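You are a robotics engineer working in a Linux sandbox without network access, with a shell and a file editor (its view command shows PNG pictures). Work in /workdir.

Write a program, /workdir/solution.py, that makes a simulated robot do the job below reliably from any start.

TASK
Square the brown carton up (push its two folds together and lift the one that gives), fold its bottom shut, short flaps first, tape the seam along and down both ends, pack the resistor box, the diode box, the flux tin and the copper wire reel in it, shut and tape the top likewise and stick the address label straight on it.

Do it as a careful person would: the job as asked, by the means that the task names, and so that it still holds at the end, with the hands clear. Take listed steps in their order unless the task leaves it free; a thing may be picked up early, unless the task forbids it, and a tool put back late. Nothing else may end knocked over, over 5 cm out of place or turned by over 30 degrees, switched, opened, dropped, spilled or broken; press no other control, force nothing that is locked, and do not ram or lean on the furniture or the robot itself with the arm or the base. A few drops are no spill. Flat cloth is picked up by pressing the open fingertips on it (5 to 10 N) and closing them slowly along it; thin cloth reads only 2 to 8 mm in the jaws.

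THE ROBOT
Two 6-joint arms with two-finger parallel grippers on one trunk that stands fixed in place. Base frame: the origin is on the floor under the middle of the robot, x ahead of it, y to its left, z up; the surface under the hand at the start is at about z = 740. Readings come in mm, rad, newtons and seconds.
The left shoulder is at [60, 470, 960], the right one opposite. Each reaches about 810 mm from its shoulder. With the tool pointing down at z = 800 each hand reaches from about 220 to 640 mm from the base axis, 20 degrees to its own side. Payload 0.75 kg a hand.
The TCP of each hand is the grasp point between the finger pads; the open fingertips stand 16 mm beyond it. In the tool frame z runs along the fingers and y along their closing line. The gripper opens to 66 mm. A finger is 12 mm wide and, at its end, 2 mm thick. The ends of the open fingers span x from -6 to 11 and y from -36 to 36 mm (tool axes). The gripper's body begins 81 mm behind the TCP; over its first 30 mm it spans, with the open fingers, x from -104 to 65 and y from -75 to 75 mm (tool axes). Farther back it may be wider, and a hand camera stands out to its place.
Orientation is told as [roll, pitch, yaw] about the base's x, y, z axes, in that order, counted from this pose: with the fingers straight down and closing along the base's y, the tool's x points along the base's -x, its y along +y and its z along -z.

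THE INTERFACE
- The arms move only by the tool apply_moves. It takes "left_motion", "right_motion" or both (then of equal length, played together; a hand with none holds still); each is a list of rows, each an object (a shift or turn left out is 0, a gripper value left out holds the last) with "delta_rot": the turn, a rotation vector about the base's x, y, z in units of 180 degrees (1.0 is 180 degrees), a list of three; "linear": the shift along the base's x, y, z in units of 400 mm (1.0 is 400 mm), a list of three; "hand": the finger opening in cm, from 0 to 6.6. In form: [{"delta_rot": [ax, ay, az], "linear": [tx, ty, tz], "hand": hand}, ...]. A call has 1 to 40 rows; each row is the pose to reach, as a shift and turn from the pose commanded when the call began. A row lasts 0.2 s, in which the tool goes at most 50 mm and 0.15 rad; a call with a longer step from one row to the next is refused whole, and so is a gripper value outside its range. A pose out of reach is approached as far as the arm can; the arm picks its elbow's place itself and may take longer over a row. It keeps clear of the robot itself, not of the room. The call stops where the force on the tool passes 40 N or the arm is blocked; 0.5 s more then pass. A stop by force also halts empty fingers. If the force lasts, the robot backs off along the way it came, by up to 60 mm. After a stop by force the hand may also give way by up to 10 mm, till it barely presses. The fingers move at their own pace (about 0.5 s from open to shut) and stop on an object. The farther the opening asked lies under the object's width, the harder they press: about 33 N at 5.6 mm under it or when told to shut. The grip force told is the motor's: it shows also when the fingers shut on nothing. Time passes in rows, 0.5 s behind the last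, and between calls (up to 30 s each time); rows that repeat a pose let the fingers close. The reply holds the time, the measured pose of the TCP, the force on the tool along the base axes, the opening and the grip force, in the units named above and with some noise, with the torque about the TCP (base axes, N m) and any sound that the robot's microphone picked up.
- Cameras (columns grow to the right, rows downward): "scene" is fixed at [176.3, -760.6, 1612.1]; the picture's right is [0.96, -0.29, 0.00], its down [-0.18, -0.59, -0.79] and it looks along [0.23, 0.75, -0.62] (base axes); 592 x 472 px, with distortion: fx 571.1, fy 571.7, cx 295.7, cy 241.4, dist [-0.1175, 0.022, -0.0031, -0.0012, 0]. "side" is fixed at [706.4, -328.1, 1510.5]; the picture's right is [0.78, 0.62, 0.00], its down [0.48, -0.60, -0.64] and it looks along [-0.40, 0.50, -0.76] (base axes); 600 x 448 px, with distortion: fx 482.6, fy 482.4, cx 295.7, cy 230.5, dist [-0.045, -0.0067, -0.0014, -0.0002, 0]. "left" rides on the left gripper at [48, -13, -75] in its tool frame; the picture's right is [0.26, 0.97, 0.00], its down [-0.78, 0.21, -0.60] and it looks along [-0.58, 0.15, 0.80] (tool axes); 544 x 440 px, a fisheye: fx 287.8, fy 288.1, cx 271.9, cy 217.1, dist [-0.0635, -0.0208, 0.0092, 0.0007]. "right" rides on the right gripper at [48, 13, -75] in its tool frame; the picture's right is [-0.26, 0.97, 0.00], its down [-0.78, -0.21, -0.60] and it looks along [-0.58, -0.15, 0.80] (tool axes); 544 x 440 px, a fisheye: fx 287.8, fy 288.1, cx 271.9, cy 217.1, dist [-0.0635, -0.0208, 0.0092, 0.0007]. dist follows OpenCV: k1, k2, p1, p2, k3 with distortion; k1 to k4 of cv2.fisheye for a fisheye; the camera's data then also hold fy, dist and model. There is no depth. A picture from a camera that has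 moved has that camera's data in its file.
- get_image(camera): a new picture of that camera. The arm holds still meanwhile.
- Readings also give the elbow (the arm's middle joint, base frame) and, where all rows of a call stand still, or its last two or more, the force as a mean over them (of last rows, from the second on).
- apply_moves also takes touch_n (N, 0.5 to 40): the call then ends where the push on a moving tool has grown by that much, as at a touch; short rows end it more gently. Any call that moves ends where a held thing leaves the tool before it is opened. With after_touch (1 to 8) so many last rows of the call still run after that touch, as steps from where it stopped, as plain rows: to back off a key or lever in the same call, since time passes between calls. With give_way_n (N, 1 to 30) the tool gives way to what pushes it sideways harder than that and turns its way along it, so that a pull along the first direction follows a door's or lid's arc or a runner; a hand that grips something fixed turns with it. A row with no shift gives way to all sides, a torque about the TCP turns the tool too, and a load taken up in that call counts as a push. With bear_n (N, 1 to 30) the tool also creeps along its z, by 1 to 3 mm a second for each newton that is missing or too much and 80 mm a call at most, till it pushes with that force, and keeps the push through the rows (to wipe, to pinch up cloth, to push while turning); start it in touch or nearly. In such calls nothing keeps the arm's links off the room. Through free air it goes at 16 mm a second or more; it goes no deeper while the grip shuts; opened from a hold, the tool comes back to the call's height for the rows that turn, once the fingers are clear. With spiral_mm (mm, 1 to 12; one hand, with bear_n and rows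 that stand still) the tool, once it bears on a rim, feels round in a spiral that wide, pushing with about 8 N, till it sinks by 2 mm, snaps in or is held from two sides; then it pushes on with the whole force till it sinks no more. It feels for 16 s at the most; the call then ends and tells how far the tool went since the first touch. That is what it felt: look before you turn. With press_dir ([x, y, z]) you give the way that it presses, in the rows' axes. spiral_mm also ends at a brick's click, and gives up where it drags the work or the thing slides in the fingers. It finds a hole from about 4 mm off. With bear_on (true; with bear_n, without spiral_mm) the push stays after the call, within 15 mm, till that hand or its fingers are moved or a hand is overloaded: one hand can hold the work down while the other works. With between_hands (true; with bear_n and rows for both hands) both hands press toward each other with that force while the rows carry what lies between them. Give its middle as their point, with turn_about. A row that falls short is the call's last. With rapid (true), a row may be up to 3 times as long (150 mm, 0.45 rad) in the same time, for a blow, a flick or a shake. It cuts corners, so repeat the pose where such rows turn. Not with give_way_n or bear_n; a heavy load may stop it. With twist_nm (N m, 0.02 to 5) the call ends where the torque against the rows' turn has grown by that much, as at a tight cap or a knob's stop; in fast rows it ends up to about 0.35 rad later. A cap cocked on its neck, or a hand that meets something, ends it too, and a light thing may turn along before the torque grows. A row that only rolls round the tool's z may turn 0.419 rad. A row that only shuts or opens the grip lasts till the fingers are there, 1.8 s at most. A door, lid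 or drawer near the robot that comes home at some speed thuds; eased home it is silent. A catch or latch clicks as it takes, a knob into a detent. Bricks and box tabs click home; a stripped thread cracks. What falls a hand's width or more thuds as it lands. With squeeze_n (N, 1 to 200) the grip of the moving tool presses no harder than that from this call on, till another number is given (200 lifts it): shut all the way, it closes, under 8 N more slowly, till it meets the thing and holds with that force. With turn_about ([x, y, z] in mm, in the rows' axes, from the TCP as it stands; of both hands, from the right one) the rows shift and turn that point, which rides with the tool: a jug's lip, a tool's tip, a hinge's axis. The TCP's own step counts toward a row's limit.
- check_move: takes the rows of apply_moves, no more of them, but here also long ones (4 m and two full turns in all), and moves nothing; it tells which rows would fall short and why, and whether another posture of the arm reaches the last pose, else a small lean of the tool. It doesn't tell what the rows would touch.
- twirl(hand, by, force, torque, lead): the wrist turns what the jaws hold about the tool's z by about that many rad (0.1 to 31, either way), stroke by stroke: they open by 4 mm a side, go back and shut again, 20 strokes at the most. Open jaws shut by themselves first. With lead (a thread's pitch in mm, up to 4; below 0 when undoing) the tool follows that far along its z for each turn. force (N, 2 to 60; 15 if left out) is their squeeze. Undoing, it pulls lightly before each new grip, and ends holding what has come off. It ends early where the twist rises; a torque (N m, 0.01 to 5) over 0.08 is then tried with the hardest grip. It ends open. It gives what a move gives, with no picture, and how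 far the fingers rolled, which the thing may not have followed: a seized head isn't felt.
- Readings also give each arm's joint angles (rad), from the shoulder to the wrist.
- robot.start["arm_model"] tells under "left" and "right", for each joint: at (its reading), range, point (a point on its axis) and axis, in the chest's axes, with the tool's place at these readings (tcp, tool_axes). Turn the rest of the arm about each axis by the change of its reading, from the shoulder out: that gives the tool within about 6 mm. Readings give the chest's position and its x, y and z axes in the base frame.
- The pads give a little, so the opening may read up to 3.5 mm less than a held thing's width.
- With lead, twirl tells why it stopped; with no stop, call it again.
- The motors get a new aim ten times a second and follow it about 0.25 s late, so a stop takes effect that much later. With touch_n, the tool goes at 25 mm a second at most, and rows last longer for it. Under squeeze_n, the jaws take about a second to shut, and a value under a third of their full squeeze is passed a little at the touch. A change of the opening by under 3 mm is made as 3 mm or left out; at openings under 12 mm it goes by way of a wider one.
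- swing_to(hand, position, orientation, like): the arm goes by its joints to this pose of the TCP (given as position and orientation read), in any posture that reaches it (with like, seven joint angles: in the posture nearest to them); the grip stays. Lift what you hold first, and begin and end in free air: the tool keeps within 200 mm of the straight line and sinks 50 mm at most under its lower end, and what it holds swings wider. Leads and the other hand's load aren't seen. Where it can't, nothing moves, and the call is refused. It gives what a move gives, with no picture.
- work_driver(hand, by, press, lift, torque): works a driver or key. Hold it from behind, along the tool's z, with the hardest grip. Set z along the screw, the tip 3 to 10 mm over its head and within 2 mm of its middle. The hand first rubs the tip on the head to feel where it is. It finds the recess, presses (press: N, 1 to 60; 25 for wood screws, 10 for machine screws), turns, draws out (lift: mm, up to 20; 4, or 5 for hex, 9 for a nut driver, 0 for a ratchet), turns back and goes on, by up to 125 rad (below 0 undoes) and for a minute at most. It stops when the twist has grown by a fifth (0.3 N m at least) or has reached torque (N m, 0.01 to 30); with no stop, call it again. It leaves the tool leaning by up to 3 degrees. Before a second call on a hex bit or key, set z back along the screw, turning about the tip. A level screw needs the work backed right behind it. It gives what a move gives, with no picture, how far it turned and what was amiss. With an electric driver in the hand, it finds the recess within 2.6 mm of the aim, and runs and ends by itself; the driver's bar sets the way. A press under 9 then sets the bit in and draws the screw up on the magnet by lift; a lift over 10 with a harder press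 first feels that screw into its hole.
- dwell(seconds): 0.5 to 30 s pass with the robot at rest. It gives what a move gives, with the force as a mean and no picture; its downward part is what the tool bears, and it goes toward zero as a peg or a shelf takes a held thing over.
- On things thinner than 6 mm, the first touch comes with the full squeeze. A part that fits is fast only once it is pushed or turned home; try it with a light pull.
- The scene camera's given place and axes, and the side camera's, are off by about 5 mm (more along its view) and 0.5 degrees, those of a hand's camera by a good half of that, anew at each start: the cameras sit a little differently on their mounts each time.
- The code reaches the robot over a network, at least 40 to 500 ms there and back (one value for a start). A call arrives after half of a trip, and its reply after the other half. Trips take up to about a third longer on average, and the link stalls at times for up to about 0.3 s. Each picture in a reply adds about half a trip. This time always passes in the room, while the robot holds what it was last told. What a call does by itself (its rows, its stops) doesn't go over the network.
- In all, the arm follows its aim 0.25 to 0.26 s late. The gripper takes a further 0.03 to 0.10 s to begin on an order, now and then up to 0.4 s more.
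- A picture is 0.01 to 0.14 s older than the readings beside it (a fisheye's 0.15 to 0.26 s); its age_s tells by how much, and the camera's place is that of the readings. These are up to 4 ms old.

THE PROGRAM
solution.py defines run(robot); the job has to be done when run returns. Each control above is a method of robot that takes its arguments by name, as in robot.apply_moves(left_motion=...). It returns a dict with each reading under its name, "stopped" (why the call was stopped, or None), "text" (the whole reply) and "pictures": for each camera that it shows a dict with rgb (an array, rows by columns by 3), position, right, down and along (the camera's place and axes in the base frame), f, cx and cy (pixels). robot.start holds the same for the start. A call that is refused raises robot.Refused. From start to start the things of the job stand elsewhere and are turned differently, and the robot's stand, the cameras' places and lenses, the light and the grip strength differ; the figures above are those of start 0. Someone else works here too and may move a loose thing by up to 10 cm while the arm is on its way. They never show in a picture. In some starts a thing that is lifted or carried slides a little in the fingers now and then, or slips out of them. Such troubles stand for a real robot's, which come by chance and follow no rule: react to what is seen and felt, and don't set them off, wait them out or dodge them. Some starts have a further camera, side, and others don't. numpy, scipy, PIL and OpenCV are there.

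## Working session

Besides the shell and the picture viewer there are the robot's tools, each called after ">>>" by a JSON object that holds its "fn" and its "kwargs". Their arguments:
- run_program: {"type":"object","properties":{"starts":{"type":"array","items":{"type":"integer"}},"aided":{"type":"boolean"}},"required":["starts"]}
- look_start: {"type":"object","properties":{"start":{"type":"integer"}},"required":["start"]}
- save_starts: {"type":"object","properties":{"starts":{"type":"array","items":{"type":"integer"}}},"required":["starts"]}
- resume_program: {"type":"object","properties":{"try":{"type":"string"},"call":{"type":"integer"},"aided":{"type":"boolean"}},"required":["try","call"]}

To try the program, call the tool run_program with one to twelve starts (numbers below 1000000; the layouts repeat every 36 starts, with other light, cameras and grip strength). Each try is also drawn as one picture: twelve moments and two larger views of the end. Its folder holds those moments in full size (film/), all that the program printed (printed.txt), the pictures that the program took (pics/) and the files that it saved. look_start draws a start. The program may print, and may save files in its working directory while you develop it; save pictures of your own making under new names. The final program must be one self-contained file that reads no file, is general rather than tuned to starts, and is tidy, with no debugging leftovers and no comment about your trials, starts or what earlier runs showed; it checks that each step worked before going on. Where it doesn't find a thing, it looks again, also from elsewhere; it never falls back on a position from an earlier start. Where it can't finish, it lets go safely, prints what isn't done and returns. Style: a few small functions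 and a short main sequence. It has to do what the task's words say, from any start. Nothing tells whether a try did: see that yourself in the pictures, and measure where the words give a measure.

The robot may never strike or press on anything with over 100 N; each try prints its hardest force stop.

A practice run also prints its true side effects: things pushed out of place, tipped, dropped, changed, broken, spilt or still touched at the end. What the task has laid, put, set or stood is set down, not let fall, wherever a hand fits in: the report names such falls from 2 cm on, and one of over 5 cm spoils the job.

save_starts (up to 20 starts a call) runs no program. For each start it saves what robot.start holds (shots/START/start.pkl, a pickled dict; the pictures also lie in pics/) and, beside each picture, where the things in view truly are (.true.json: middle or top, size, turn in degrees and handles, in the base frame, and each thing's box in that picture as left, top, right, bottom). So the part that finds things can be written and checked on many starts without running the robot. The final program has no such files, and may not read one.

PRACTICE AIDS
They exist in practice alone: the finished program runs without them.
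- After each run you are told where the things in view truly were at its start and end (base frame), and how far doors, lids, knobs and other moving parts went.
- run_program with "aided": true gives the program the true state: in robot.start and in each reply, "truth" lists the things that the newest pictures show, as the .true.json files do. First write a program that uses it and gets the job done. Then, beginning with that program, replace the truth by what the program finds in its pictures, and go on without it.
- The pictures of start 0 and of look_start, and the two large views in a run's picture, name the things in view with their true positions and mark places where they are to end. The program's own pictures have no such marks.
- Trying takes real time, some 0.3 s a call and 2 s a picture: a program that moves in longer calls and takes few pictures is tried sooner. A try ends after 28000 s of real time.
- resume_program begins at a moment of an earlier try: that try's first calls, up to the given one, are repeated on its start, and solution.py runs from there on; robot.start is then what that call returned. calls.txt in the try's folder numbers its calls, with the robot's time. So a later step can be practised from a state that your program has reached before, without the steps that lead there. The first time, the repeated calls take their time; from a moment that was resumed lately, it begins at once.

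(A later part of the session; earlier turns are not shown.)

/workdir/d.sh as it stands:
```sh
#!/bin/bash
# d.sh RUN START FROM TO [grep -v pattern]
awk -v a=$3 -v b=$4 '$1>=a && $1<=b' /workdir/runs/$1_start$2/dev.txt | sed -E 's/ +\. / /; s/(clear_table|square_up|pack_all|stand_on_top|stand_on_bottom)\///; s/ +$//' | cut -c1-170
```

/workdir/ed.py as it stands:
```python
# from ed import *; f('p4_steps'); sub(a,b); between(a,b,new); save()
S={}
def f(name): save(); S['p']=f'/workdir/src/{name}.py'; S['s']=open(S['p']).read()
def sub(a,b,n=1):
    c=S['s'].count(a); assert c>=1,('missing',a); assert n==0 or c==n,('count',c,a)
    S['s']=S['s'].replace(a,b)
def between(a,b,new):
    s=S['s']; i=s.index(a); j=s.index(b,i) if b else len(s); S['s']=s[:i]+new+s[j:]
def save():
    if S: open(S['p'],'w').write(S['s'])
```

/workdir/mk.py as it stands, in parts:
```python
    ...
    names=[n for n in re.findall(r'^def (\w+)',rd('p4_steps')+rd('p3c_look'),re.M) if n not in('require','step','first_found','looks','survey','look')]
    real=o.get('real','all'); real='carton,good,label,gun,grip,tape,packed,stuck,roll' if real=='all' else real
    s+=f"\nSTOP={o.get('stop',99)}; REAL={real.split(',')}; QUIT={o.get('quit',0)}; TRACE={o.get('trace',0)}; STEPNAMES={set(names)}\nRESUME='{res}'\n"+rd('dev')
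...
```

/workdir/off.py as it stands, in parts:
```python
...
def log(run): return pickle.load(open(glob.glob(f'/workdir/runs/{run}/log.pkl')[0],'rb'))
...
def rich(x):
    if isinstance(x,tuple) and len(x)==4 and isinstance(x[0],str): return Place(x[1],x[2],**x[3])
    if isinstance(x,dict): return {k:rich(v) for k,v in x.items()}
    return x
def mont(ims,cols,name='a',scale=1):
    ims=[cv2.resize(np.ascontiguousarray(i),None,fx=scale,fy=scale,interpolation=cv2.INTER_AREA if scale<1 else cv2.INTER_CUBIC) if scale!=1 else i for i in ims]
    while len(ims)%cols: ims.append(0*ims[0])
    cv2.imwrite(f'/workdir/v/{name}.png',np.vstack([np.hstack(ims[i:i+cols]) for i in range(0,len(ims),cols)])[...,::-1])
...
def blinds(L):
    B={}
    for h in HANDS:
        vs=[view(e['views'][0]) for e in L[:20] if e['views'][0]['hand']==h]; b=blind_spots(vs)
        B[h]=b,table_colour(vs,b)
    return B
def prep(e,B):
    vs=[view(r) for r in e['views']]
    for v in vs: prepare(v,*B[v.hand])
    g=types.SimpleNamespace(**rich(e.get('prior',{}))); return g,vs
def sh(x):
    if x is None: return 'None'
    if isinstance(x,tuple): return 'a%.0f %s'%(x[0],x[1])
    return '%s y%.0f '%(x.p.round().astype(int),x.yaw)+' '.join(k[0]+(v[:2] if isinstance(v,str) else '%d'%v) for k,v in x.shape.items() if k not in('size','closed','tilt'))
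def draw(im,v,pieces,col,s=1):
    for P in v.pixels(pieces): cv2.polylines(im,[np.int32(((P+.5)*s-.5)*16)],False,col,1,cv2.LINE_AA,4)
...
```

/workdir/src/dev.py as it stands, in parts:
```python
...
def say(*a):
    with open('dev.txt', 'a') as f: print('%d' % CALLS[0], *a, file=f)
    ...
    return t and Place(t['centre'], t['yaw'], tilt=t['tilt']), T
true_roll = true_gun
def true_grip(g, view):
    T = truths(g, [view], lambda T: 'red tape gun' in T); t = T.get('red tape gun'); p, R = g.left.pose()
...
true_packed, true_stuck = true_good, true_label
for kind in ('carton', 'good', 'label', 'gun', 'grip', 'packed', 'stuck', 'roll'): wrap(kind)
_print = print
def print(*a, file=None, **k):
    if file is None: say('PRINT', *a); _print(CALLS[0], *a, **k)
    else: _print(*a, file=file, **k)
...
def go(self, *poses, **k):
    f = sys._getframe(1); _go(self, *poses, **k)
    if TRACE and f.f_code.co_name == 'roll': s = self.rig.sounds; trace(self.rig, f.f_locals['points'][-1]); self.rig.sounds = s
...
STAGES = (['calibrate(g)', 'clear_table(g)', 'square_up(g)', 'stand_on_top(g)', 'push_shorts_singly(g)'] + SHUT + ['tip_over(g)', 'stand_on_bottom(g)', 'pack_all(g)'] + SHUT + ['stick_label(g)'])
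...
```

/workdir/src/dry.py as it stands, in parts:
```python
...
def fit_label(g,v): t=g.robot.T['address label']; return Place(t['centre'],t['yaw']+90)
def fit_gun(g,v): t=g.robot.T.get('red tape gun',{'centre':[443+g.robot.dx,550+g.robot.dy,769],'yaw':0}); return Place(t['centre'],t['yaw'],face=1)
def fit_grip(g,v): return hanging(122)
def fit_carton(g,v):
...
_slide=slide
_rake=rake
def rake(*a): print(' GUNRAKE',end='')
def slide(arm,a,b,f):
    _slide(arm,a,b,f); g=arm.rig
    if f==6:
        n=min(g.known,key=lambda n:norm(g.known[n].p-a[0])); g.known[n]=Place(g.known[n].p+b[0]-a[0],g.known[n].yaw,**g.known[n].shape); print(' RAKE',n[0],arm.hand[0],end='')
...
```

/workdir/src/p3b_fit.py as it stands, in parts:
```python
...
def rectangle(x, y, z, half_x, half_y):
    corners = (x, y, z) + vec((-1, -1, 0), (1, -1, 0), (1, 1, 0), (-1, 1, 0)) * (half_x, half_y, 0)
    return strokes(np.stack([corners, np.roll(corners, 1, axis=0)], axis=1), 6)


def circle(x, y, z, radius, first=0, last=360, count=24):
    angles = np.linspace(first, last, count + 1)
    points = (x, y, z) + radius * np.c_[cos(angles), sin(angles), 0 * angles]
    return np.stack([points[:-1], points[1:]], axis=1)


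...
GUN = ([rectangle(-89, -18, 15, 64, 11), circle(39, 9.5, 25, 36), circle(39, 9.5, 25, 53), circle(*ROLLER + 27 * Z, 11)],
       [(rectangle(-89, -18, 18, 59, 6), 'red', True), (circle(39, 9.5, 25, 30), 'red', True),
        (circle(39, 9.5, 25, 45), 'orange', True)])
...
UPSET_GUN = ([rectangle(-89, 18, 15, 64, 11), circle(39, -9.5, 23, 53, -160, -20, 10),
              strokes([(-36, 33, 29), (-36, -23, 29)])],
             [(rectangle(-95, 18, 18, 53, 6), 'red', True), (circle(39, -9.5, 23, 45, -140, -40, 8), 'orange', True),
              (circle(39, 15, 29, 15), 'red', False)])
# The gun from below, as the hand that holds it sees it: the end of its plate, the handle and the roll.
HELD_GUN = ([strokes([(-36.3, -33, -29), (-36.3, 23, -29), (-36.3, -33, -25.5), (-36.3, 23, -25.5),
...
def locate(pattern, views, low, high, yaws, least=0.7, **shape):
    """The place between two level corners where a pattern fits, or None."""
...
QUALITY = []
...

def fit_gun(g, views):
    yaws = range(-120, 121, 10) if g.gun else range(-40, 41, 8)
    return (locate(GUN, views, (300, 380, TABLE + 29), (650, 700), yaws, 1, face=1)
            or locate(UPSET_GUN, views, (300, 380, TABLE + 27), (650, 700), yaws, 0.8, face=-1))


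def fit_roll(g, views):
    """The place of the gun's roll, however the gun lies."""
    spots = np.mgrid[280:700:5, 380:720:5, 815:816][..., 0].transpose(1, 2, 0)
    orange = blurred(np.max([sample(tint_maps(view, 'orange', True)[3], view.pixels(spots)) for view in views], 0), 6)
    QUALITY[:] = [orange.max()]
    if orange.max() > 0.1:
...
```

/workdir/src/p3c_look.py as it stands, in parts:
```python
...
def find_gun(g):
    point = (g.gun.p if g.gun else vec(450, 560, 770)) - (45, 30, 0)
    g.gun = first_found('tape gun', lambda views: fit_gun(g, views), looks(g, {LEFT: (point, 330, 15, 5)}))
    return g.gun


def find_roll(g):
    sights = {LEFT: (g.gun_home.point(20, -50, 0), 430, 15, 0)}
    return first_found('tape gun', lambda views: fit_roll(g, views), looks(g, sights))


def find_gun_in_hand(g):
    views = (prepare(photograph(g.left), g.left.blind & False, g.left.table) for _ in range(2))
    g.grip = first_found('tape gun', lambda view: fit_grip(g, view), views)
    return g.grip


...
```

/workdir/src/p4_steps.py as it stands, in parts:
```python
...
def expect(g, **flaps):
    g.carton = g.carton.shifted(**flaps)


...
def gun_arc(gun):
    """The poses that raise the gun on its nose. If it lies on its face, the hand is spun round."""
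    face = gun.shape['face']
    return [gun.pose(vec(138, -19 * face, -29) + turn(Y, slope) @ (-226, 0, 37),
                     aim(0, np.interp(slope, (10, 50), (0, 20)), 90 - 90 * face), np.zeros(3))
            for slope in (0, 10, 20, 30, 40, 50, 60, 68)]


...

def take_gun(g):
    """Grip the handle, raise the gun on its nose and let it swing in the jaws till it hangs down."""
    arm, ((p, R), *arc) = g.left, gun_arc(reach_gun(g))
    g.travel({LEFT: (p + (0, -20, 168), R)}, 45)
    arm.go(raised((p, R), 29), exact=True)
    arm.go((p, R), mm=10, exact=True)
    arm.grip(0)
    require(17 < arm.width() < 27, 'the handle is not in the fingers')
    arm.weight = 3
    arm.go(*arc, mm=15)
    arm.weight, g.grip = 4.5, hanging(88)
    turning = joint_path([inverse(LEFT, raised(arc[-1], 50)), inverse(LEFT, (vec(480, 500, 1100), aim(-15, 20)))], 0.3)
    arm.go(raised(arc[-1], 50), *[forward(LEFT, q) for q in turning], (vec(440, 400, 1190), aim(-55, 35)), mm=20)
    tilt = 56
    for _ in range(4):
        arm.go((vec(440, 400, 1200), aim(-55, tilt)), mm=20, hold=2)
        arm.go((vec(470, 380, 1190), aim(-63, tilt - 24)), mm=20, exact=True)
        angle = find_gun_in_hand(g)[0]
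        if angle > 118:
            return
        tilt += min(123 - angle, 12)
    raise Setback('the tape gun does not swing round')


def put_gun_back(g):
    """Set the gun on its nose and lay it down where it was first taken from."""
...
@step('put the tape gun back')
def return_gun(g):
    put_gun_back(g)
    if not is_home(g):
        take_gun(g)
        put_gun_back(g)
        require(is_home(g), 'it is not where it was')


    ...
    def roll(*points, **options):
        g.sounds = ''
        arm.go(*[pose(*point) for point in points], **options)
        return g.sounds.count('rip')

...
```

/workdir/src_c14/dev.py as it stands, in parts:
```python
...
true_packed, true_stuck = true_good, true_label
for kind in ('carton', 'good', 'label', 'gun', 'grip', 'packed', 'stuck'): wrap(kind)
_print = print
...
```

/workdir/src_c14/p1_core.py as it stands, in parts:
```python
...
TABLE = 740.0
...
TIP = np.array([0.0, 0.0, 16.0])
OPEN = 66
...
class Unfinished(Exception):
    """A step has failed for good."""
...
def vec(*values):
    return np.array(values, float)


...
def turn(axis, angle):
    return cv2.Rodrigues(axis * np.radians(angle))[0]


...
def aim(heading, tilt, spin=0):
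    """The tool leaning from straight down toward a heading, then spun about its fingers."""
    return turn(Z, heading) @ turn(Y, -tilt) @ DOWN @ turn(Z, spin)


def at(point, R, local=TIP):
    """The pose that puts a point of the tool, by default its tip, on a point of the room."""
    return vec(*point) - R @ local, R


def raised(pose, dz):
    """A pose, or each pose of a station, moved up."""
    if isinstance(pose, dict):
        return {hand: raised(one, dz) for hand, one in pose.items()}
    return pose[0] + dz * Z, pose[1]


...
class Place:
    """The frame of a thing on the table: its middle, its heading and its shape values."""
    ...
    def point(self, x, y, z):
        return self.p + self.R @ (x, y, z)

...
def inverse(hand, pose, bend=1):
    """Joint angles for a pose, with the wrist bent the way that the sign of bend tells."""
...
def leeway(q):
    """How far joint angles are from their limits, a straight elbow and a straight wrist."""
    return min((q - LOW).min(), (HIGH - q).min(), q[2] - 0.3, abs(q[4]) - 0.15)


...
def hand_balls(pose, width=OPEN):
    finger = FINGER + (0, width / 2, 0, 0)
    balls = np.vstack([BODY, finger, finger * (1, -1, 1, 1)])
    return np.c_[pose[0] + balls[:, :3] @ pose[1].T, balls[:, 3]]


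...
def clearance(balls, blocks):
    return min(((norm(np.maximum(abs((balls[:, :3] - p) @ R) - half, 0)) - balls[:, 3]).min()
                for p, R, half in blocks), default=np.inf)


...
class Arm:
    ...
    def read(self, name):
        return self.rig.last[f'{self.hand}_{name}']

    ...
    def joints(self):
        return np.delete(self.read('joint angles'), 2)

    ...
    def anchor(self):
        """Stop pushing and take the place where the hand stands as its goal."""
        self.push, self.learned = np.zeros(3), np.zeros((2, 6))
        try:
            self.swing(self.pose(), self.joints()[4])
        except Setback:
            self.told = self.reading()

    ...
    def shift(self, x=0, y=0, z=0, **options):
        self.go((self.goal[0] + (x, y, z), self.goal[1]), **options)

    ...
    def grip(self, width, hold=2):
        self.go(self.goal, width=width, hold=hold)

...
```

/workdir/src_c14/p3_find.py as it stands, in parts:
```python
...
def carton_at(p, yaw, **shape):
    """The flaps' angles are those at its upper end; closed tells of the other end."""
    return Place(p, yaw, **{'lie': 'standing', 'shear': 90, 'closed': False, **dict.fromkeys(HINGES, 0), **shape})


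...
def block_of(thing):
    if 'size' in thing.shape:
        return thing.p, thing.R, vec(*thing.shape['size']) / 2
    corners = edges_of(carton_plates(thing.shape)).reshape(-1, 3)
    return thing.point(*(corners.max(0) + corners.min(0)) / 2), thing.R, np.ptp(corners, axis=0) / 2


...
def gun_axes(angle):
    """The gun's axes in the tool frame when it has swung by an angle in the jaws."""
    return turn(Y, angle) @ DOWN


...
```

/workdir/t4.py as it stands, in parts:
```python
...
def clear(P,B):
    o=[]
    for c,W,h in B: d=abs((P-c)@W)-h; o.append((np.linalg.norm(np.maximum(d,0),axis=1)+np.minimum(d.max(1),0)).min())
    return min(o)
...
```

```bash
cd /workdir && cat > t34.py <<'E'
from off import *
ims=[]
for run in sys.argv[1:]:
    L=log(run); B=blinds(L if L[0]['kind']=='cal' else log('096_start11'))
    for e in L:
        if e['kind'] not in('gun','roll'): continue
        g,vs=prep(e,B); g.gun=g.gun or None
        t=rich(e['true']); r=fit_roll(g,vs); q=QUALITY[0]
        a=locate(GUN, vs, (300, 380, TABLE + 29), (650, 700), range(-120,121,10), 0, face=1); qa=max(QUALITY)
        b=locate(UPSET_GUN, vs, (300, 380, TABLE + 27), (650, 700), range(-120,121,10), 0, face=-1); qb=max(QUALITY)
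        print(run,e['call'],e['where'][-30:],'T',sh(t),t and t.shape,'| roll',r and r.p,'%.2f'%q,'| up',sh(a),'%.2f'%qa,'| down',sh(b),'%.2f'%qb)
        im=vs[0].rgb.copy()
        if r: draw(im,vs[0],circle(*r.p,10),(0,255,0))
        ims.append(im)
mont(ims[-12:],4,scale=.6)
E
python3 t34.py 096_start11 096_start15; ls runs | tail -12
```

```text
096_start11 73 ear_table/find_things/find_gun T [433 597 769] y1  {} | roll [500. 570. 815.] 0.40 | up [431 596 769] y2 f1 1.49 | down [434 602 767] y20 f-1 0.53
096_start11 381 tape/take_gun/find_gun T [431 596 769] y2  {} | roll [495. 565. 815.] 0.41 | up [432 591 769] y4 f1 1.50 | down [474 587 767] y17 f-1 0.54
096_start11 774 tape/take_gun/find_gun T [488 599 789] y-29  {} | roll [535. 600. 815.] 0.57 | up [472 590 769] y-39 f1 0.11 | down [497 644 767] y9 f-1 0.52
096_start11 777 tape/take_gun/find_gun T [488 599 789] y-29  {} | roll [530. 605. 815.] 0.52 | up [436 621 769] y-48 f1 0.11 | down [500 646 767] y12 f-1 0.53
096_start11 782 tape/take_gun/find_gun T [432 591 769] y4  {} | roll [540. 600. 815.] 0.58 | up [421 616 769] y-36 f1 0.12 | down [488 647 767] y10 f-1 0.47
096_start11 822 tape/take_gun/find_gun T [488 599 789] y-29  {} | roll [535. 600. 815.] 0.57 | up [473 593 769] y-44 f1 0.12 | down [497 645 767] y9 f-1 0.53
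096_start11 825 tape/take_gun/find_gun T [488 599 789] y-29  {} | roll [530. 605. 815.] 0.51 | up [419 646 769] y-26 f1 0.11 | down [500 647 767] y11 f-1 0.54
096_start11 828 tape/take_gun/find_gun T [488 599 789] y-29  {} | roll [540. 600. 815.] 0.58 | up [421 617 769] y-36 f1 0.12 | down [487 647 767] y10 f-1 0.50
096_start11 867 tape/take_gun/find_gun T [488 599 789] y-29  {} | roll [535. 600. 815.] 0.57 | up [428 614 769] y-36 f1 0.11 | down [497 645 767] y10 f-1 0.51
096_start11 870 tape/take_gun/find_gun T [488 599 789] y-29  {} | roll [530. 605. 815.] 0.52 | up [434 621 769] y-48 f1 0.11 | down [500 646 767] y11 f-1 0.53
096_start11 873 tape/take_gun/find_gun T [488 599 789] y-29  {} | roll [540. 600. 815.] 0.58 | up [420 616 769] y-36 f1 0.12 | down [487 647 767] y9 f-1 0.48
096_start11 911 tape/take_gun/find_gun T [488 599 789] y-29  {} | roll [535. 600. 815.] 0.57 | up [472 589 769] y-39 f1 0.12 | down [498 644 767] y10 f-1 0.50
096_start11 914 tape/take_gun/find_gun T [488 599 789] y-29  {} | roll [525. 605. 815.] 0.52 | up [434 621 769] y-48 f1 0.12 | down [500 646 767] y11 f-1 0.56
096_start11 917 tape/take_gun/find_gun T [488 599 789] y-29  {} | roll [540. 600. 815.] 0.58 | up [425 616 769] y-36 f1 0.11 | down [487 647 767] y10 f-1 0.47
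096_start11 958 tape/take_gun/find_gun T [488 599 789] y-29  {} | roll [535. 600. 815.] 0.57 | up [472 590 769] y-39 f1 0.12 | down [497 645 767] y10 f-1 0.52
096_start11 961 tape/take_gun/find_gun T [488 599 789] y-29  {} | roll [530. 605. 815.] 0.52 | up [420 646 769] y-26 f1 0.11 | down [500 646 767] y12 f-1 0.55
096_start11 964 tape/take_gun/find_gun T [488 599 789] y-29  {} | roll [540. 600. 815.] 0.58 | up [421 616 769] y-36 f1 0.12 | down [488 647 767] y10 f-1 0.49
096_start15 73 ear_table/find_things/find_gun T [437 544 769] y-1  {} | roll [505. 520. 815.] 0.37 | up [435 544 769] y-0 f1 1.49 | down [438 551 767] y17 f-1 0.54
096_start15 334 tape/take_gun/find_gun T [435 544 769] y-0  {} | roll [505. 520. 815.] 0.39 | up [435 542 769] y1 f1 1.53 | down [438 548 767] y18 f-1 0.56
096_start15 710 tape/take_gun/find_gun T [454 517 789] y7  {} | roll [685. 555. 815.] 0.69 | up [409 517 769] y-1 f1 0.12 | down [451 539 767] y26 f-1 0.58
096_start15 713 tape/take_gun/find_gun T [454 517 789] y7  {} | roll [480. 530. 815.] 0.50 | up [367 520 769] y4 f1 0.14 | down [450 546 767] y31 f-1 0.47
096_start15 716 tape/take_gun/find_gun T [454 517 789] y7  {} | roll [615. 535. 815.] 0.51 | up [401 515 769] y-2 f1 0.11 | down [457 537 767] y21 f-1 0.71
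096_start15 754 tape/take_gun/find_gun T [454 517 789] y7  {} | roll [680. 555. 815.] 0.69 | up [383 500 769] y-20 f1 0.12 | down [451 539 767] y26 f-1 0.56
096_start15 757 tape/take_gun/find_gun T [454 517 789] y7  {} | roll [480. 530. 815.] 0.51 | up [368 520 769] y4 f1 0.14 | down [450 545 767] y31 f-1 0.48
096_start15 760 tape/take_gun/find_gun T [454 517 789] y7  {} | roll [620. 535. 815.] 0.50 | up [398 514 769] y-3 f1 0.11 | down [457 535 767] y19 f-1 0.71
096_start15 798 tape/take_gun/find_gun T [454 517 789] y7  {} | roll [685. 555. 815.] 0.69 | up [382 501 769] y-21 f1 0.12 | down [451 540 767] y25 f-1 0.58
096_start15 801 tape/take_gun/find_gun T [454 517 789] y7  {} | roll [480. 530. 815.] 0.50 | up [367 520 769] y4 f1 0.14 | down [450 545 767] y30 f-1 0.46
096_start15 804 tape/take_gun/find_gun T [454 517 789] y7  {} | roll [620. 535. 815.] 0.48 | up [397 514 769] y-2 f1 0.11 | down [458 535 767] y19 f-1 0.70
096_start15 842 tape/take_gun/find_gun T [454 517 789] y7  {} | roll [695. 555. 815.] 0.69 | up [382 500 769] y-20 f1 0.11 | down [451 540 767] y25 f-1 0.56
096_start15 845 tape/take_gun/find_gun T [454 517 789] y7  {} | roll [480. 530. 815.] 0.51 | up [367 520 769] y4 f1 0.15 | down [450 545 767] y30 f-1 0.49
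096_start15 848 tape/take_gun/find_gun T [454 517 789] y7  {} | roll [620. 535. 815.] 0.50 | up [391 514 769] y-2 f1 0.11 | down [457 536 767] y21 f-1 0.70
096_start15 886 tape/take_gun/find_gun T [454 517 789] y7  {} | roll [690. 555. 815.] 0.69 | up [382 500 769] y-20 f1 0.12 | down [451 539 767] y26 f-1 0.56
096_start15 889 tape/take_gun/find_gun T [454 517 789] y7  {} | roll [480. 530. 815.] 0.50 | up [367 520 769] y3 f1 0.14 | down [450 545 767] y31 f-1 0.45
096_start15 892 tape/take_gun/find_gun T [454 517 789] y7  {} | roll [620. 535. 815.] 0.50 | up [405 517 769] y-6 f1 0.11 | down [458 535 767] y19 f-1 0.70
096_start24
096_start25
096_start26
096_start27
096_start8
097_start11
098_start11
099_start11
100_start11
101_start11
102_start11
103_start11
```

View /workdir/v/a.png

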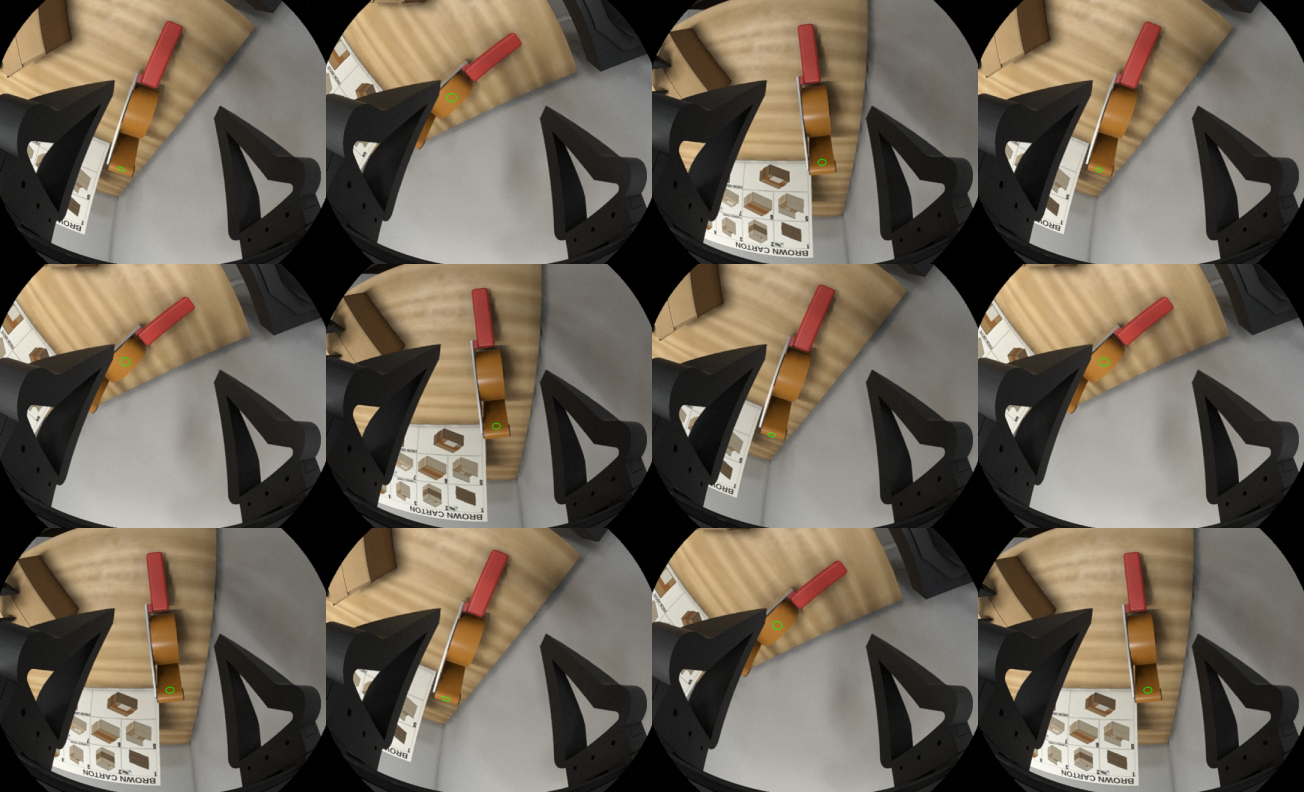

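```bash
cd /workdir && python3 t34.py 097_start11 098_start11 099_start11 100_start11 101_start11 102_start11 103_start11 2>&1 | cut -c1-190
```

```text
Traceback (most recent call last):
  File "/workdir/t34.py", line 4, in <module>
    L=log(run); B=blinds(L if L[0]['kind']=='cal' else log('096_start11'))
                              ~^^^
IndexError: list index out of range
```

View /workdir/v/a.png

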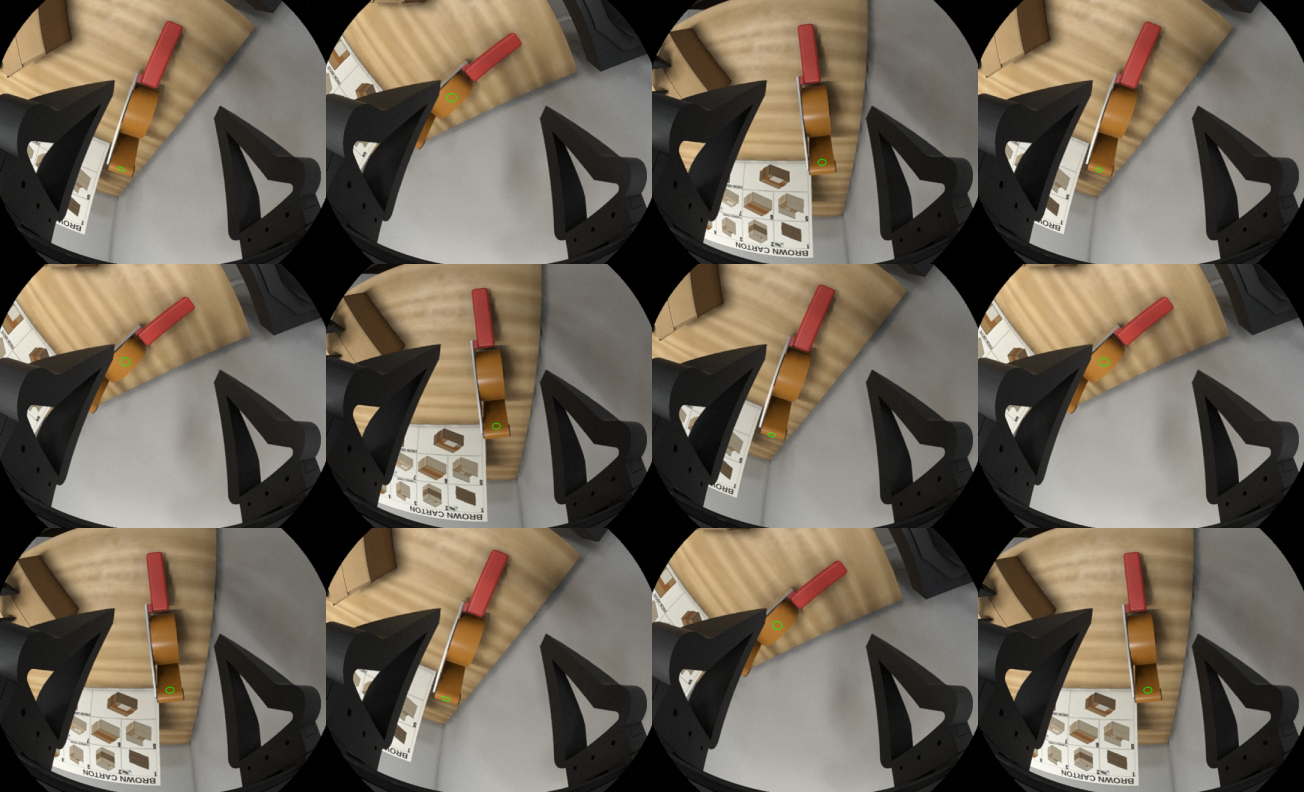

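```bash
cd /workdir && sed -i "s/B=blinds(L if L\[0\]/B=blinds(L if L and L[0]/" t34.py && python3 t34.py 097_start11 098_start11 099_start11 100_start11 101_start11 102_start11 103_start11 2>&1 | cut -c1-190; ./d.sh 096 11 425 460 | cut -c1-150
```

```text
098_start11 371 find_gun T [504 450 769] y-36  {} | roll [450. 430. 815.] 0.11 | up [430 497 769] y-42 f1 0.09 | down [474 497 767] y61 f-1 0.25
098_start11 374 find_gun T [504 450 769] y-36  {} | roll [525. 380. 815.] 0.36 | up [501 452 769] y-35 f1 1.49 | down [507 455 767] y-17 f-1 0.53
099_start11 373 find_gun T [443 581 769] y-4  {} | roll [530. 515. 815.] 0.44 | up [625 544 769] y-117 f1 0.29 | down [634 539 767] y-99 f-1 0.65
099_start11 378 find_gun T [443 581 769] y-4  {} | roll [565. 450. 815.] 0.39 | up [624 474 769] y-109 f1 0.02 | down [608 513 767] y-103 f-1 0.24
099_start11 383 find_gun T [443 581 769] y-4  {} | roll [530. 510. 815.] 0.44 | up [624 544 769] y-116 f1 0.29 | down [634 540 767] y-99 f-1 0.66
100_start11 370 find_gun T [603 541 789] y-81  {} | roll None 0.03 | up [605 614 769] y-41 f1 0.08 | down [615 615 767] y-15 f-1 0.29
100_start11 375 find_gun T [461 589 769] y1  {} | roll [555. 460. 815.] 0.14 | up [580 538 769] y-91 f1 0.14 | down [591 518 767] y-71 f-1 0.39
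100_start11 380 find_gun T [461 589 769] y1  {} | roll [695. 510. 815.] 0.44 | up [574 561 769] y-112 f1 0.08 | down [655 583 767] y-8 f-1 0.49
101_start11 372 find_gun T [523 464 769] y-66  {} | roll [465. 430. 815.] 0.21 | up [483 496 769] y-68 f1 0.13 | down [518 518 767] y24 f-1 0.52
101_start11 375 find_gun T [523 464 769] y-66  {} | roll [525. 380. 815.] 0.38 | up [522 465 769] y-66 f1 1.44 | down [530 466 767] y-46 f-1 0.59
101_start11 378 find_gun T [523 464 769] y-66  {} | roll [465. 430. 815.] 0.23 | up [484 494 769] y-68 f1 0.14 | down [518 518 767] y23 f-1 0.51
103_start11 366 find_gun T [431 504 769] y3  {} | roll [495. 495. 815.] 0.36 | up [476 511 769] y-78 f1 0.12 | down [538 509 767] y3 f-1 0.49
103_start11 369 find_gun T [431 504 769] y3  {} | roll [495. 505. 815.] 0.27 | up [486 508 769] y-89 f1 0.13 | down [537 509 767] y5 f-1 0.40
103_start11 372 find_gun T [431 504 769] y3  {} | roll [495. 495. 815.] 0.37 | up [429 504 769] y4 f1 1.21 | down [536 514 767] y-2 f-1 0.43
425 tape/roll_tape t823 l 165,26,1083 e0,1,-1 F1,7,-7 w23
426 tape/roll_tape t826 l 173,31,1173 e0,1,-2 F0,7,-8 w23
427 tape/roll_tape t828 l 206,103,1238 e1,4,1 F0,-1,-7 w23
427 PRINT rips [3, 1, 3, 5, 2, 2]
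428 tape t830 r 401,98,976 e0,2,2 F6,7,-1 w20
429 tape t833 r 289,-299,1028 e1,-1,2 F3,3,1 w20
430 tape/put_gun_back t834 l 206,104,1241 e1,3,0 F1,-2,-4 w22
431 tape/put_gun_back t838 l 445,392,1179 e1,2,-2 F-5,-1,-9 w22
433 tape/put_gun_back/find_gun_in_hand grip TRUE a119 120,-51,217 GOT None q52 0.2s
435 tape/put_gun_back/find_gun_in_hand grip TRUE a119 120,-52,218 GOT None q52 0.2s
436 tape/put_gun_back t845 l 567,583,1071 e-1,-1,-57 F-1,-1,1 w0 stopped in row 14 (left hand): the held thing left the tool; the commanded pose is no
437 tape/put_gun_back t846 l 568,583,1072 e-1,0,-1 F0,0,-1 w0
438 tape/put_gun_back t846 r 287,-302,1026 e0,0,0 F0,-1,-1 w20
438 PRINT tape the seam: stopped in row 14 (left hand): the held thing left the tool; the commanded pose is now the measured one
439 withdraw/release t847 l 570,583,1075 e-2,0,-2 F0,0,-1 w0
440 withdraw/release t848 l 570,583,1075 e-2,0,-2 F1,0,0 w15
441 withdraw/release t851 l 534,580,1166 e-1,0,1 F1,0,-4 w15
442 withdraw/release t852 r 287,-302,1026 e0,0,0 F0,0,-1 w20
443 withdraw/release t853 l 534,581,1169 e0,0,-1 F3,0,2 w15
444 withdraw/release t854 l 533,581,1168 e0,0,0 F-1,0,-2 w30
445 withdraw/release t857 l 498,578,1263 e0,0,-1 F-5,-2,-6 w30
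446 withdraw/release t858 r 287,-302,1026 e0,0,0 F0,0,0 w20
447 tape/untaped/find_carton t861 l 334,373,1099 e0,0,2 F4,0,2 w66
448 tape/untaped/find_carton t864 r 282,15,1059 e1,3,-4 F-2,-5,-2 w66
452 tape/untaped/find_carton carton TRUE 385,193,866 y34 lstanding s87 c0 n100 f95 r90 l90 t0 GOT 387,192,866 y35 lstanding s87 c0 n101 f98 r90 l90 q8
453 tape/untaped t869 l 499,321,1055 e0,1,-2 F-7,2,-4 w66
454 tape/untaped t871 r 201,31,1076 e0,-1,0 F0,1,-3 w66
458 PRINT bare []
458 STAGE 8 tip_over(g) t874
459 tip_over/steer t877 l 321,289,967 e0,-1,1 F5,0,0 w66
460 tip_over/steer t882 r 451,98,971 e0,-1,-3 F-8,-8,0 w66
```

```bash
cd /workdir && cat > t35.py <<'E'
from off import *
ims=[]
TIPPED_GUN = ([rectangle(-90, 0, 0, 62, 15), rectangle(39, 0, 30, 48, 24)],
              [(rectangle(-90, 0, 0, 50, 4), 'red', True), (rectangle(39, 0, 50, 25, 12), 'orange', True)])
B=None
for run in sys.argv[1:]:
    L=log(run); B=blinds(L if L and L[0]['kind']=='cal' else log('096_start11'))
    for e in [e for e in L if e['kind'] in('gun','roll')][:5][(2 if run[:3]=='096' else 0):]:
        g,vs=prep(e,B); t=rich(e['true'])
        b=locate(TIPPED_GUN, vs, (300, 380, TABLE + 45), (650, 700), range(-120,121,10), 0); qb=max(QUALITY)
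        print(run,e['call'],'T',sh(t),'| tipped',sh(b),'%.2f'%qb)
        im=vs[0].rgb.copy()
        draw(im,vs[0],b.p+np.vstack(TIPPED_GUN[0])@b.R.T,(0,255,0))
        ims.append(im)
mont(ims,5,scale=.5)
E
python3 t35.py 096_start11 096_start15 098_start11 099_start11 100_start11
```

```text
096_start11 774 T [488 599 789] y-29  | tipped [495 612 785] y-16  0.73
096_start11 777 T [488 599 789] y-29  | tipped [497 611 785] y-16  0.76
096_start11 782 T [432 591 769] y4  | tipped [483 611 785] y-13  0.76
096_start15 710 T [454 517 789] y7  | tipped [461 516 785] y7  1.13
096_start15 713 T [454 517 789] y7  | tipped [455 524 785] y12  1.17
096_start15 716 T [454 517 789] y7  | tipped [458 514 785] y5  1.33
098_start11 371 T [504 450 769] y-36  | tipped [452 488 785] y-19  0.16
098_start11 374 T [504 450 769] y-36  | tipped [486 425 785] y-41  0.42
099_start11 373 T [443 581 769] y-4  | tipped [659 512 785] y-91  0.26
099_start11 378 T [443 581 769] y-4  | tipped [592 519 785] y-122  0.19
099_start11 383 T [443 581 769] y-4  | tipped [567 548 785] y-135  0.28
100_start11 370 T [603 541 789] y-81  | tipped [592 552 785] y-76  0.15
100_start11 375 T [461 589 769] y1  | tipped [551 514 785] y-94  0.33
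100_start11 380 T [461 589 769] y1  | tipped [599 560 785] y-67  0.43
```

View /workdir/v/a.png

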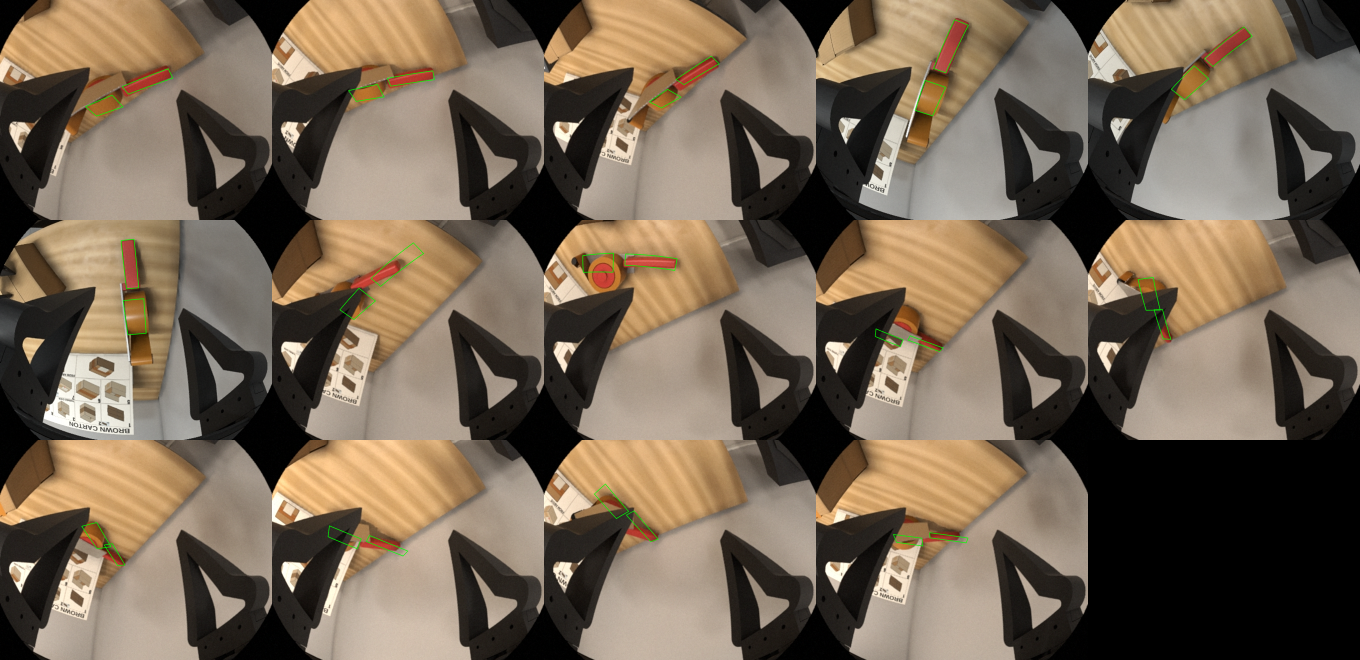

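```bash
cd /workdir && cat > t36.py <<'E'
from off import *
for f in ('p3c_look','p4_steps'): exec(compile(open(f'/workdir/src/{f}.py').read(),f,'exec'))
box=carton_at((378,186,866),35,left=90,right=90,near=90,far=90); blocks=[block_of(box)]
for home in (vec(432,591,769),vec(435,544,769)):
  wall=home+190*Y,np.eye(3),vec(900,100,900)
  for face in(1,-1):
    print('home',home,'face',face)
    for dx,dy in((0,0),(60,20),(60,-20),(60,-60),(0,-90),(70,-140),(100,-60),(170,-60)):
        o=[]
        for yaw in(-80,-60,-40,-20,0,20,40):
            A=gun_arc(Place(home+(dx,dy,0),yaw,face=face))
            o.append('%4d/%4d'%(min(clearance(hand_balls(p,45),[wall]+blocks) for p in A),100*min(leeway(inverse(LEFT,p)) for p in A)))
        print('%4d %4d'%(dx,dy),*o)
for p in((535,640,846),(620,600,846),(480,500,846),(400,450,794),(600,450,794)):
    print(p,[round(leeway(inverse(LEFT,raised(at(p,aim(h,t)),u))),2) for h,t in((-90,-25),(-90,-15),(90,25),(60,25)) for u in(0,105)])
E
python3 t36.py
```

```text
home [432. 591. 769.] face 1
   0    0  -28/  59  -24/  52  -16/  47    0/  42   27/  41    6/  41  -15/  44
  60   20  -35/  59  -31/  65  -24/  59  -17/  55    7/  52  -13/  53  -32/  56
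  60  -20  -24/  63  -24/  61   -3/  56   19/  52   47/  50   26/  51    4/  55
  60  -60  -11/  65   11/  58   36/  53   59/  50   87/  49   66/  51   44/  55
   0  -90   18/  51   41/  45   66/  40   89/  38   97/  37   70/  40   45/  44
  70 -140   66/  63   90/  56   89/  52   60/  50   34/  51   10/  54   11/  59
 100  -60  -11/  58   11/  65   36/  61   59/  58   87/  57   66/  59   44/  63
 170  -60  -11/  38   11/  48   36/  48   59/  40   87/  28   66/  17   44/   9
home [432. 591. 769.] face -1
   0    0  -34/  65  -32/  60  -32/  54  -22/  48  -11/  31  -22/  -7  -22/  29
  60   20  -35/  49  -35/  57  -35/  65  -32/  60  -22/  29  -22/  -7  -24/  28
  60  -20  -32/  54  -32/  62  -32/  63  -19/  57    9/  21   -5/   0  -11/  38
  60  -60  -32/  58  -32/  65  -14/  60   19/  48   49/  11   34/   9   28/  48
   0  -90  -32/  59  -19/  52   15/  46   49/  41   79/   6   64/  16   58/  39
  70 -140   14/  60   30/  64   65/  58   99/  29   72/  -8   41/  30   17/  53
 100  -60  -32/  47  -32/  56  -14/  64   19/  45   49/   9   34/  10   28/  48
 170  -60  -32/  23  -32/  13  -14/   7   19/  11   49/   5   34/  11   28/  43
home [435. 544. 769.] face 1
   0    0  -28/  55  -24/  48  -16/  43    0/  40   27/  39    6/  40  -15/  44
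  60   20  -35/  63  -31/  61  -24/  56  -17/  52    7/  51  -13/  52  -32/  56
  60  -20  -24/  65  -24/  58   -3/  53   19/  50   47/  49   26/  51    4/  56
  60  -60  -11/  62   11/  56   36/  51   59/  49   66/  49   41/  52   43/  56
   0  -90   18/  49   41/  44   66/  40   84/  38   55/  38   27/  41    2/  46
  70 -140   45/  62   64/  56   44/  53   13/  51  -13/  53  -16/  57  -24/  63
 100  -60  -11/  60   11/  65   36/  60   59/  57   71/  57   55/  60   38/  65
 170  -60  -11/  41   11/  50   36/  47   59/  37   87/  26   66/  15   44/   8
home [435. 544. 769.] face -1
   0    0  -34/  62  -32/  56  -32/  50  -22/  44  -11/  18  -22/   3  -22/  40
  60   20  -35/  54  -35/  62  -35/  63  -32/  55  -22/  19  -22/   1  -24/  40
  60  -20  -32/  58  -32/  65  -32/  60  -19/  46    9/   9   -5/  11  -11/  50
  60  -60  -32/  60  -32/  64  -14/  57   19/  37   49/   0   34/  21   28/  51
   0  -90  -32/  57  -19/  50   15/  45   49/  31   79/  -7   64/  30   36/  40
  70 -140   14/  61   30/  64   65/  54   54/  17   25/   2   -5/  41   -9/  56
 100  -60  -32/  50  -32/  58  -14/  66   19/  35   49/  -1   34/  21   28/  59
 170  -60  -32/  21  -32/  11  -14/   8   19/  14   49/  -2   34/  19   28/  46
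(535, 640, 846) [np.float64(0.64), np.float64(0.76), np.float64(0.64), np.float64(0.74), np.float64(0.64), np.float64(0.76), np.float64(0.61), np.float64(0.88)]
(620, 600, 846) [np.float64(0.35), np.float64(0.33), np.float64(0.34), np.float64(0.2), np.float64(0.35), np.float64(0.33), np.float64(0.53), np.float64(0.63)]
(480, 500, 846) [np.float64(0.81), np.float64(0.83), np.float64(0.84), np.float64(0.86), np.float64(0.81), np.float64(0.83), np.float64(0.65), np.float64(0.94)]
(400, 450, 794) [np.float64(0.77), np.float64(0.99), np.float64(0.67), np.float64(0.99), np.float64(0.77), np.float64(0.97), np.float64(0.52), np.float64(0.81)]
(600, 450, 794) [np.float64(0.32), np.float64(0.44), np.float64(0.37), np.float64(0.48), np.float64(0.32), np.float64(0.44), np.float64(0.49), np.float64(0.64)]
```

```bash
cd /workdir && cat > ed2.py <<'E'
from ed import *
f('p3b_fit')
sub("# The gun from below, as the hand", """# The gun when it has fallen on its edge.
TIPPED_GUN = ([rectangle(-90, 0, 0, 62, 15), rectangle(39, 0, 30, 48, 24)],
              [(rectangle(-90, 0, 0, 50, 4), 'red', True), (rectangle(39, 0, 50, 25, 12), 'orange', True)])
# The gun from below, as the hand""")
between("def fit_gun(", "def fit_grip(", '''def fit_gun(g, views):
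    """The gun with its face up (1), down (-1) or to one side (0), or None."""
    if not g.gun:
        return locate(GUN, views, (300, 380, TABLE + 29), (650, 700), range(-40, 41, 8), 1, face=1)
    for pattern, height, least, face in ((GUN, 29, 1, 1), (UPSET_GUN, 27, 0.8, -1), (TIPPED_GUN, 45, 0.6, 0)):
        gun = locate(pattern, views, (300, 380, TABLE + height), (650, 700), range(-120, 121, 10), least, face=face)
        if gun:
            return gun


''')
f('p3c_look')
between("def find_roll(", "def find_gun_in_hand(", "")
f('p4_steps')
between("def rake(", "def take_gun(", '''def can_raise(g, gun):
    """Whether the gun lies flat, with room for the hand between the wall and the carton."""
    arc, wall = gun_arc(gun), (g.gun_home.p + 190 * Y, np.eye(3), vec(900, 100, 900))
    q = [inverse(LEFT, pose) for pose in arc]
    return (gun.shape['face'] and min(map(leeway, q)) > 0 and np.ptp(q, axis=0).max() < 3
            and min(clearance(hand_balls(pose, 45), [wall] + g.blocks) for pose in arc) > 0)


def reach_gun(g):
    """Find the gun. If it has fallen badly, pull it over or slide it out by the top of its roll."""
    for x, y in ((40, -65), (70, -85), (0, -100), (110, -70), (40, -65)):
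        gun = find_gun(g)
        if can_raise(g, gun):
            return gun
        if gun.shape['face']:
            top, way = gun.point(39, 0, 25), (g.gun_home.p + (x, y, 0) - gun.p) * (1, 1, 0)
        else:
            top, way = gun.point(39, 0, 60), -75 * gun.R[:, 1]
        slide(g.left, at(top, aim(-90, -25)), at(top + way, aim(-90, -25)), 8)
        g.gun = Place(gun.p + way, gun.yaw)
    raise Unfinished('pick the fallen tape gun up')


''')
sub("""    return_gun(g)
    expect(g)
""", """    try:
        return_gun(g)
    except Unfinished as what:
        print(f'Not done: {what}.')
    expect(g)
""")
f('dev')
sub("true_roll = true_gun\n","")
sub(", 'stuck', 'roll'): wrap",", 'stuck'): wrap")
f('dry')
sub("_rake=rake\ndef rake(*a): print(' GUNRAKE',end='')\n","")
save()
E
python3 ed2.py; sed -i 's/,stuck,roll/,stuck/' mk.py
cat > src/x4.py <<'E'
def expt(g):
    for a in g.arms.values(): a.q = a.joints()
    for a in g.arms.values(): a.anchor()
    g.gun = g.gun_home = home = Place((432, 591, 769), 4, face=1); g.grip = (119, vec(120, -52, 218)); g.left.weight = 4.5
    g.carton = carton_at((387, 192, 866), 35, near=100, far=98, left=90, right=90); g.holding.clear(); g.left.lever = TIP
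    arm = g.left
    # lay it face down
    arm.go((vec(440, 400, 1190), aim(-45, 32)), mm=20)
    for trial in TRIALS:
        angle, roller = g.grip
        reach, steep = gun_axes(angle).T @ (roller - TIP), max(76, angle - 47)
        def pose(slope, up=0, spin=0):
            tip = vec(160, -51, up - 29) + turn(Y, slope) @ (vec(-11, 0, 29) - reach)
            return home.pose(np.maximum(tip, (-200, -200, -20)), aim(0, (angle - steep) * min(1, slope / 60)))
        arm.go(pose(steep, 120), pose(steep - trial[1], trial[0]), mm=20)
        arm.grip(OPEN); arm.weight, g.grip = 0, None
        arm.shift(-20, -10, 80)
        say('DROPPED', trial)
        try: return_gun(g)
        except Unfinished as what: print('FAILED', what)
        take_gun(g); arm.go((vec(440, 400, 1190), aim(-45, 32)), mm=20)
    put_gun_back(g)
    raise Unfinished('end')
TRIALS = [(60, 10), (30, 5), (80, 15), (80, 5)]
STAGES[7] = 'expt(g)'
E
python3 mk.py quit=9 resume=096_start11:7 x=x4
```

```text
resume 096_start11 call 361
```

>>> {"fn": "resume_program", "kwargs": {"try": "096_start11", "call": 435, "aided": true}}

```text
start 11: the program ran to its end; ended at 1241 s after 239 calls; force stops 0; side effects: none; picture: runs/104_start11/film.png
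truly, at the start (base frame, mm): resistor box middle [330.0, 131.0, 755.0], turned -6.0 degrees; brown carton inside top [471.0, 393.0, 818.0], turned -90.0 degrees; diode box middle [440.0, 62.0, 754.0], turned 129.0 degrees; flux tin middle [408.0, -56.0, 753.0], turned -114.0 degrees; copper wire reel middle [310.0, -6.0, 756.0], turned -13.0 degrees; address label middle [550.0, 47.0, 815.0], turned -80.0 degrees; black banana plug middle [329.0, -142.0, 746.0], turned 90.0 degrees; blue banana plug middle [391.0, -139.0, 746.0], turned 90.0 degrees; green banana plug middle [298.0, -175.0, 746.0], turned 90.0 degrees; red banana plug middle [360.0, -177.0, 746.0], turned 90.0 degrees; yellow banana plug middle [422.0, -173.0, 746.0], turned 90.0 degrees; brown carton front bottom flap middle [426.0, 392.0, 742.0], turned to 0.0 degrees (shut 90.0, open 0.0); brown carton right bottom flap middle [432.0, 207.0, 744.0], turned to -0.0 degrees (shut 90.0, open 0.0); brown carton left bottom flap middle [430.0, 428.0, 748.0], turned to 0.0 degrees (shut 90.0, open 0.0); brown carton back bottom flap middle [427.0, 243.0, 751.0], turned to 0.0 degrees (shut 90.0, open 0.0); label feeder middle [575.0, 51.0, 777.0], turned -80.0 degrees
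truly, at the end (base frame, mm): brown carton middle [426.0, 128.0, 866.0], turned 34.0 degrees; resistor box middle [338.0, -75.0, 755.0], turned 0.0 degrees; brown carton inside top [382.0, 191.0, 911.0], turned 34.0 degrees; diode box middle [449.0, -4.0, 754.0], turned 150.0 degrees; flux tin middle [481.0, -78.0, 753.0], turned -55.0 degrees; copper wire reel middle [310.0, -6.0, 756.0], turned -13.0 degrees; address label middle [550.0, 47.0, 815.0], turned -80.0 degrees; brown carton back wall middle [345.0, 258.0, 866.0], turned to 92.6 degrees (shut 90.0, open 0.0); green banana plug middle [298.0, -175.0, 746.0], turned 90.0 degrees; brown carton back bottom flap middle [366.0, 227.0, 917.0], turned to 90.2 degrees (shut 90.0, open 0.0); red banana plug middle [360.0, -177.0, 746.0], turned 90.0 degrees; black banana plug middle [329.0, -142.0, 746.0], turned 90.0 degrees; brown carton right bottom flap middle [445.0, 236.0, 910.0], turned to 95.4 degrees (shut 90.0, open 0.0); yellow banana plug middle [422.0, -173.0, 746.0], turned 90.0 degrees; blue banana plug middle [391.0, -139.0, 746.0], turned 90.0 degrees; red tape gun middle [534.0, 479.0, 769.0], turned 88.0 degrees
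truly, parts that move: brown carton front bottom flap turns from 90 (shut) to 0 (open) degrees: 0 at the start, 0 to 90.6 on the way, 90.6 at the end; brown carton right bottom flap turns from 90 (shut) to 0 (open) degrees: -0 at the start, -0 to 95.4 on the way, 95.4 at the end; brown carton left bottom flap turns from 90 (shut) to 0 (open) degrees: 0 at the start, 0 to 100.4 on the way, 100.4 at the end; brown carton back bottom flap turns from 90 (shut) to 0 (open) degrees: 0 at the start, 0 to 90.2 on the way, 90.2 at the end; brown carton right wall turns from 90 (shut) to 0 (open) degrees: 87.4 at the start, 87.4 to 87.4 on the way, 87.4 at the end; brown carton back wall turns from 90 (shut) to 0 (open) degrees: 92.6 at the start, 92.6 to 92.6 on the way, 92.6 at the end; brown carton back top flap turns from 90 (shut) to 0 (open) degrees: -0.8 at the start, -0.8 to -0.8 on the way, -0.8 at the end; brown carton right top flap turns from 90 (shut) to 0 (open) degrees: 0 at the start, 0 to 0 on the way, 0 at the end
543 put the tape gun back: the tape gun is not to be seen
565 put the tape gun back: the tape gun is not to be seen
587 put the tape gun back: the tape gun is not to be seen
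591 FAILED put the tape gun back
600 Not done: the tape gun is not to be seen stage 7
```

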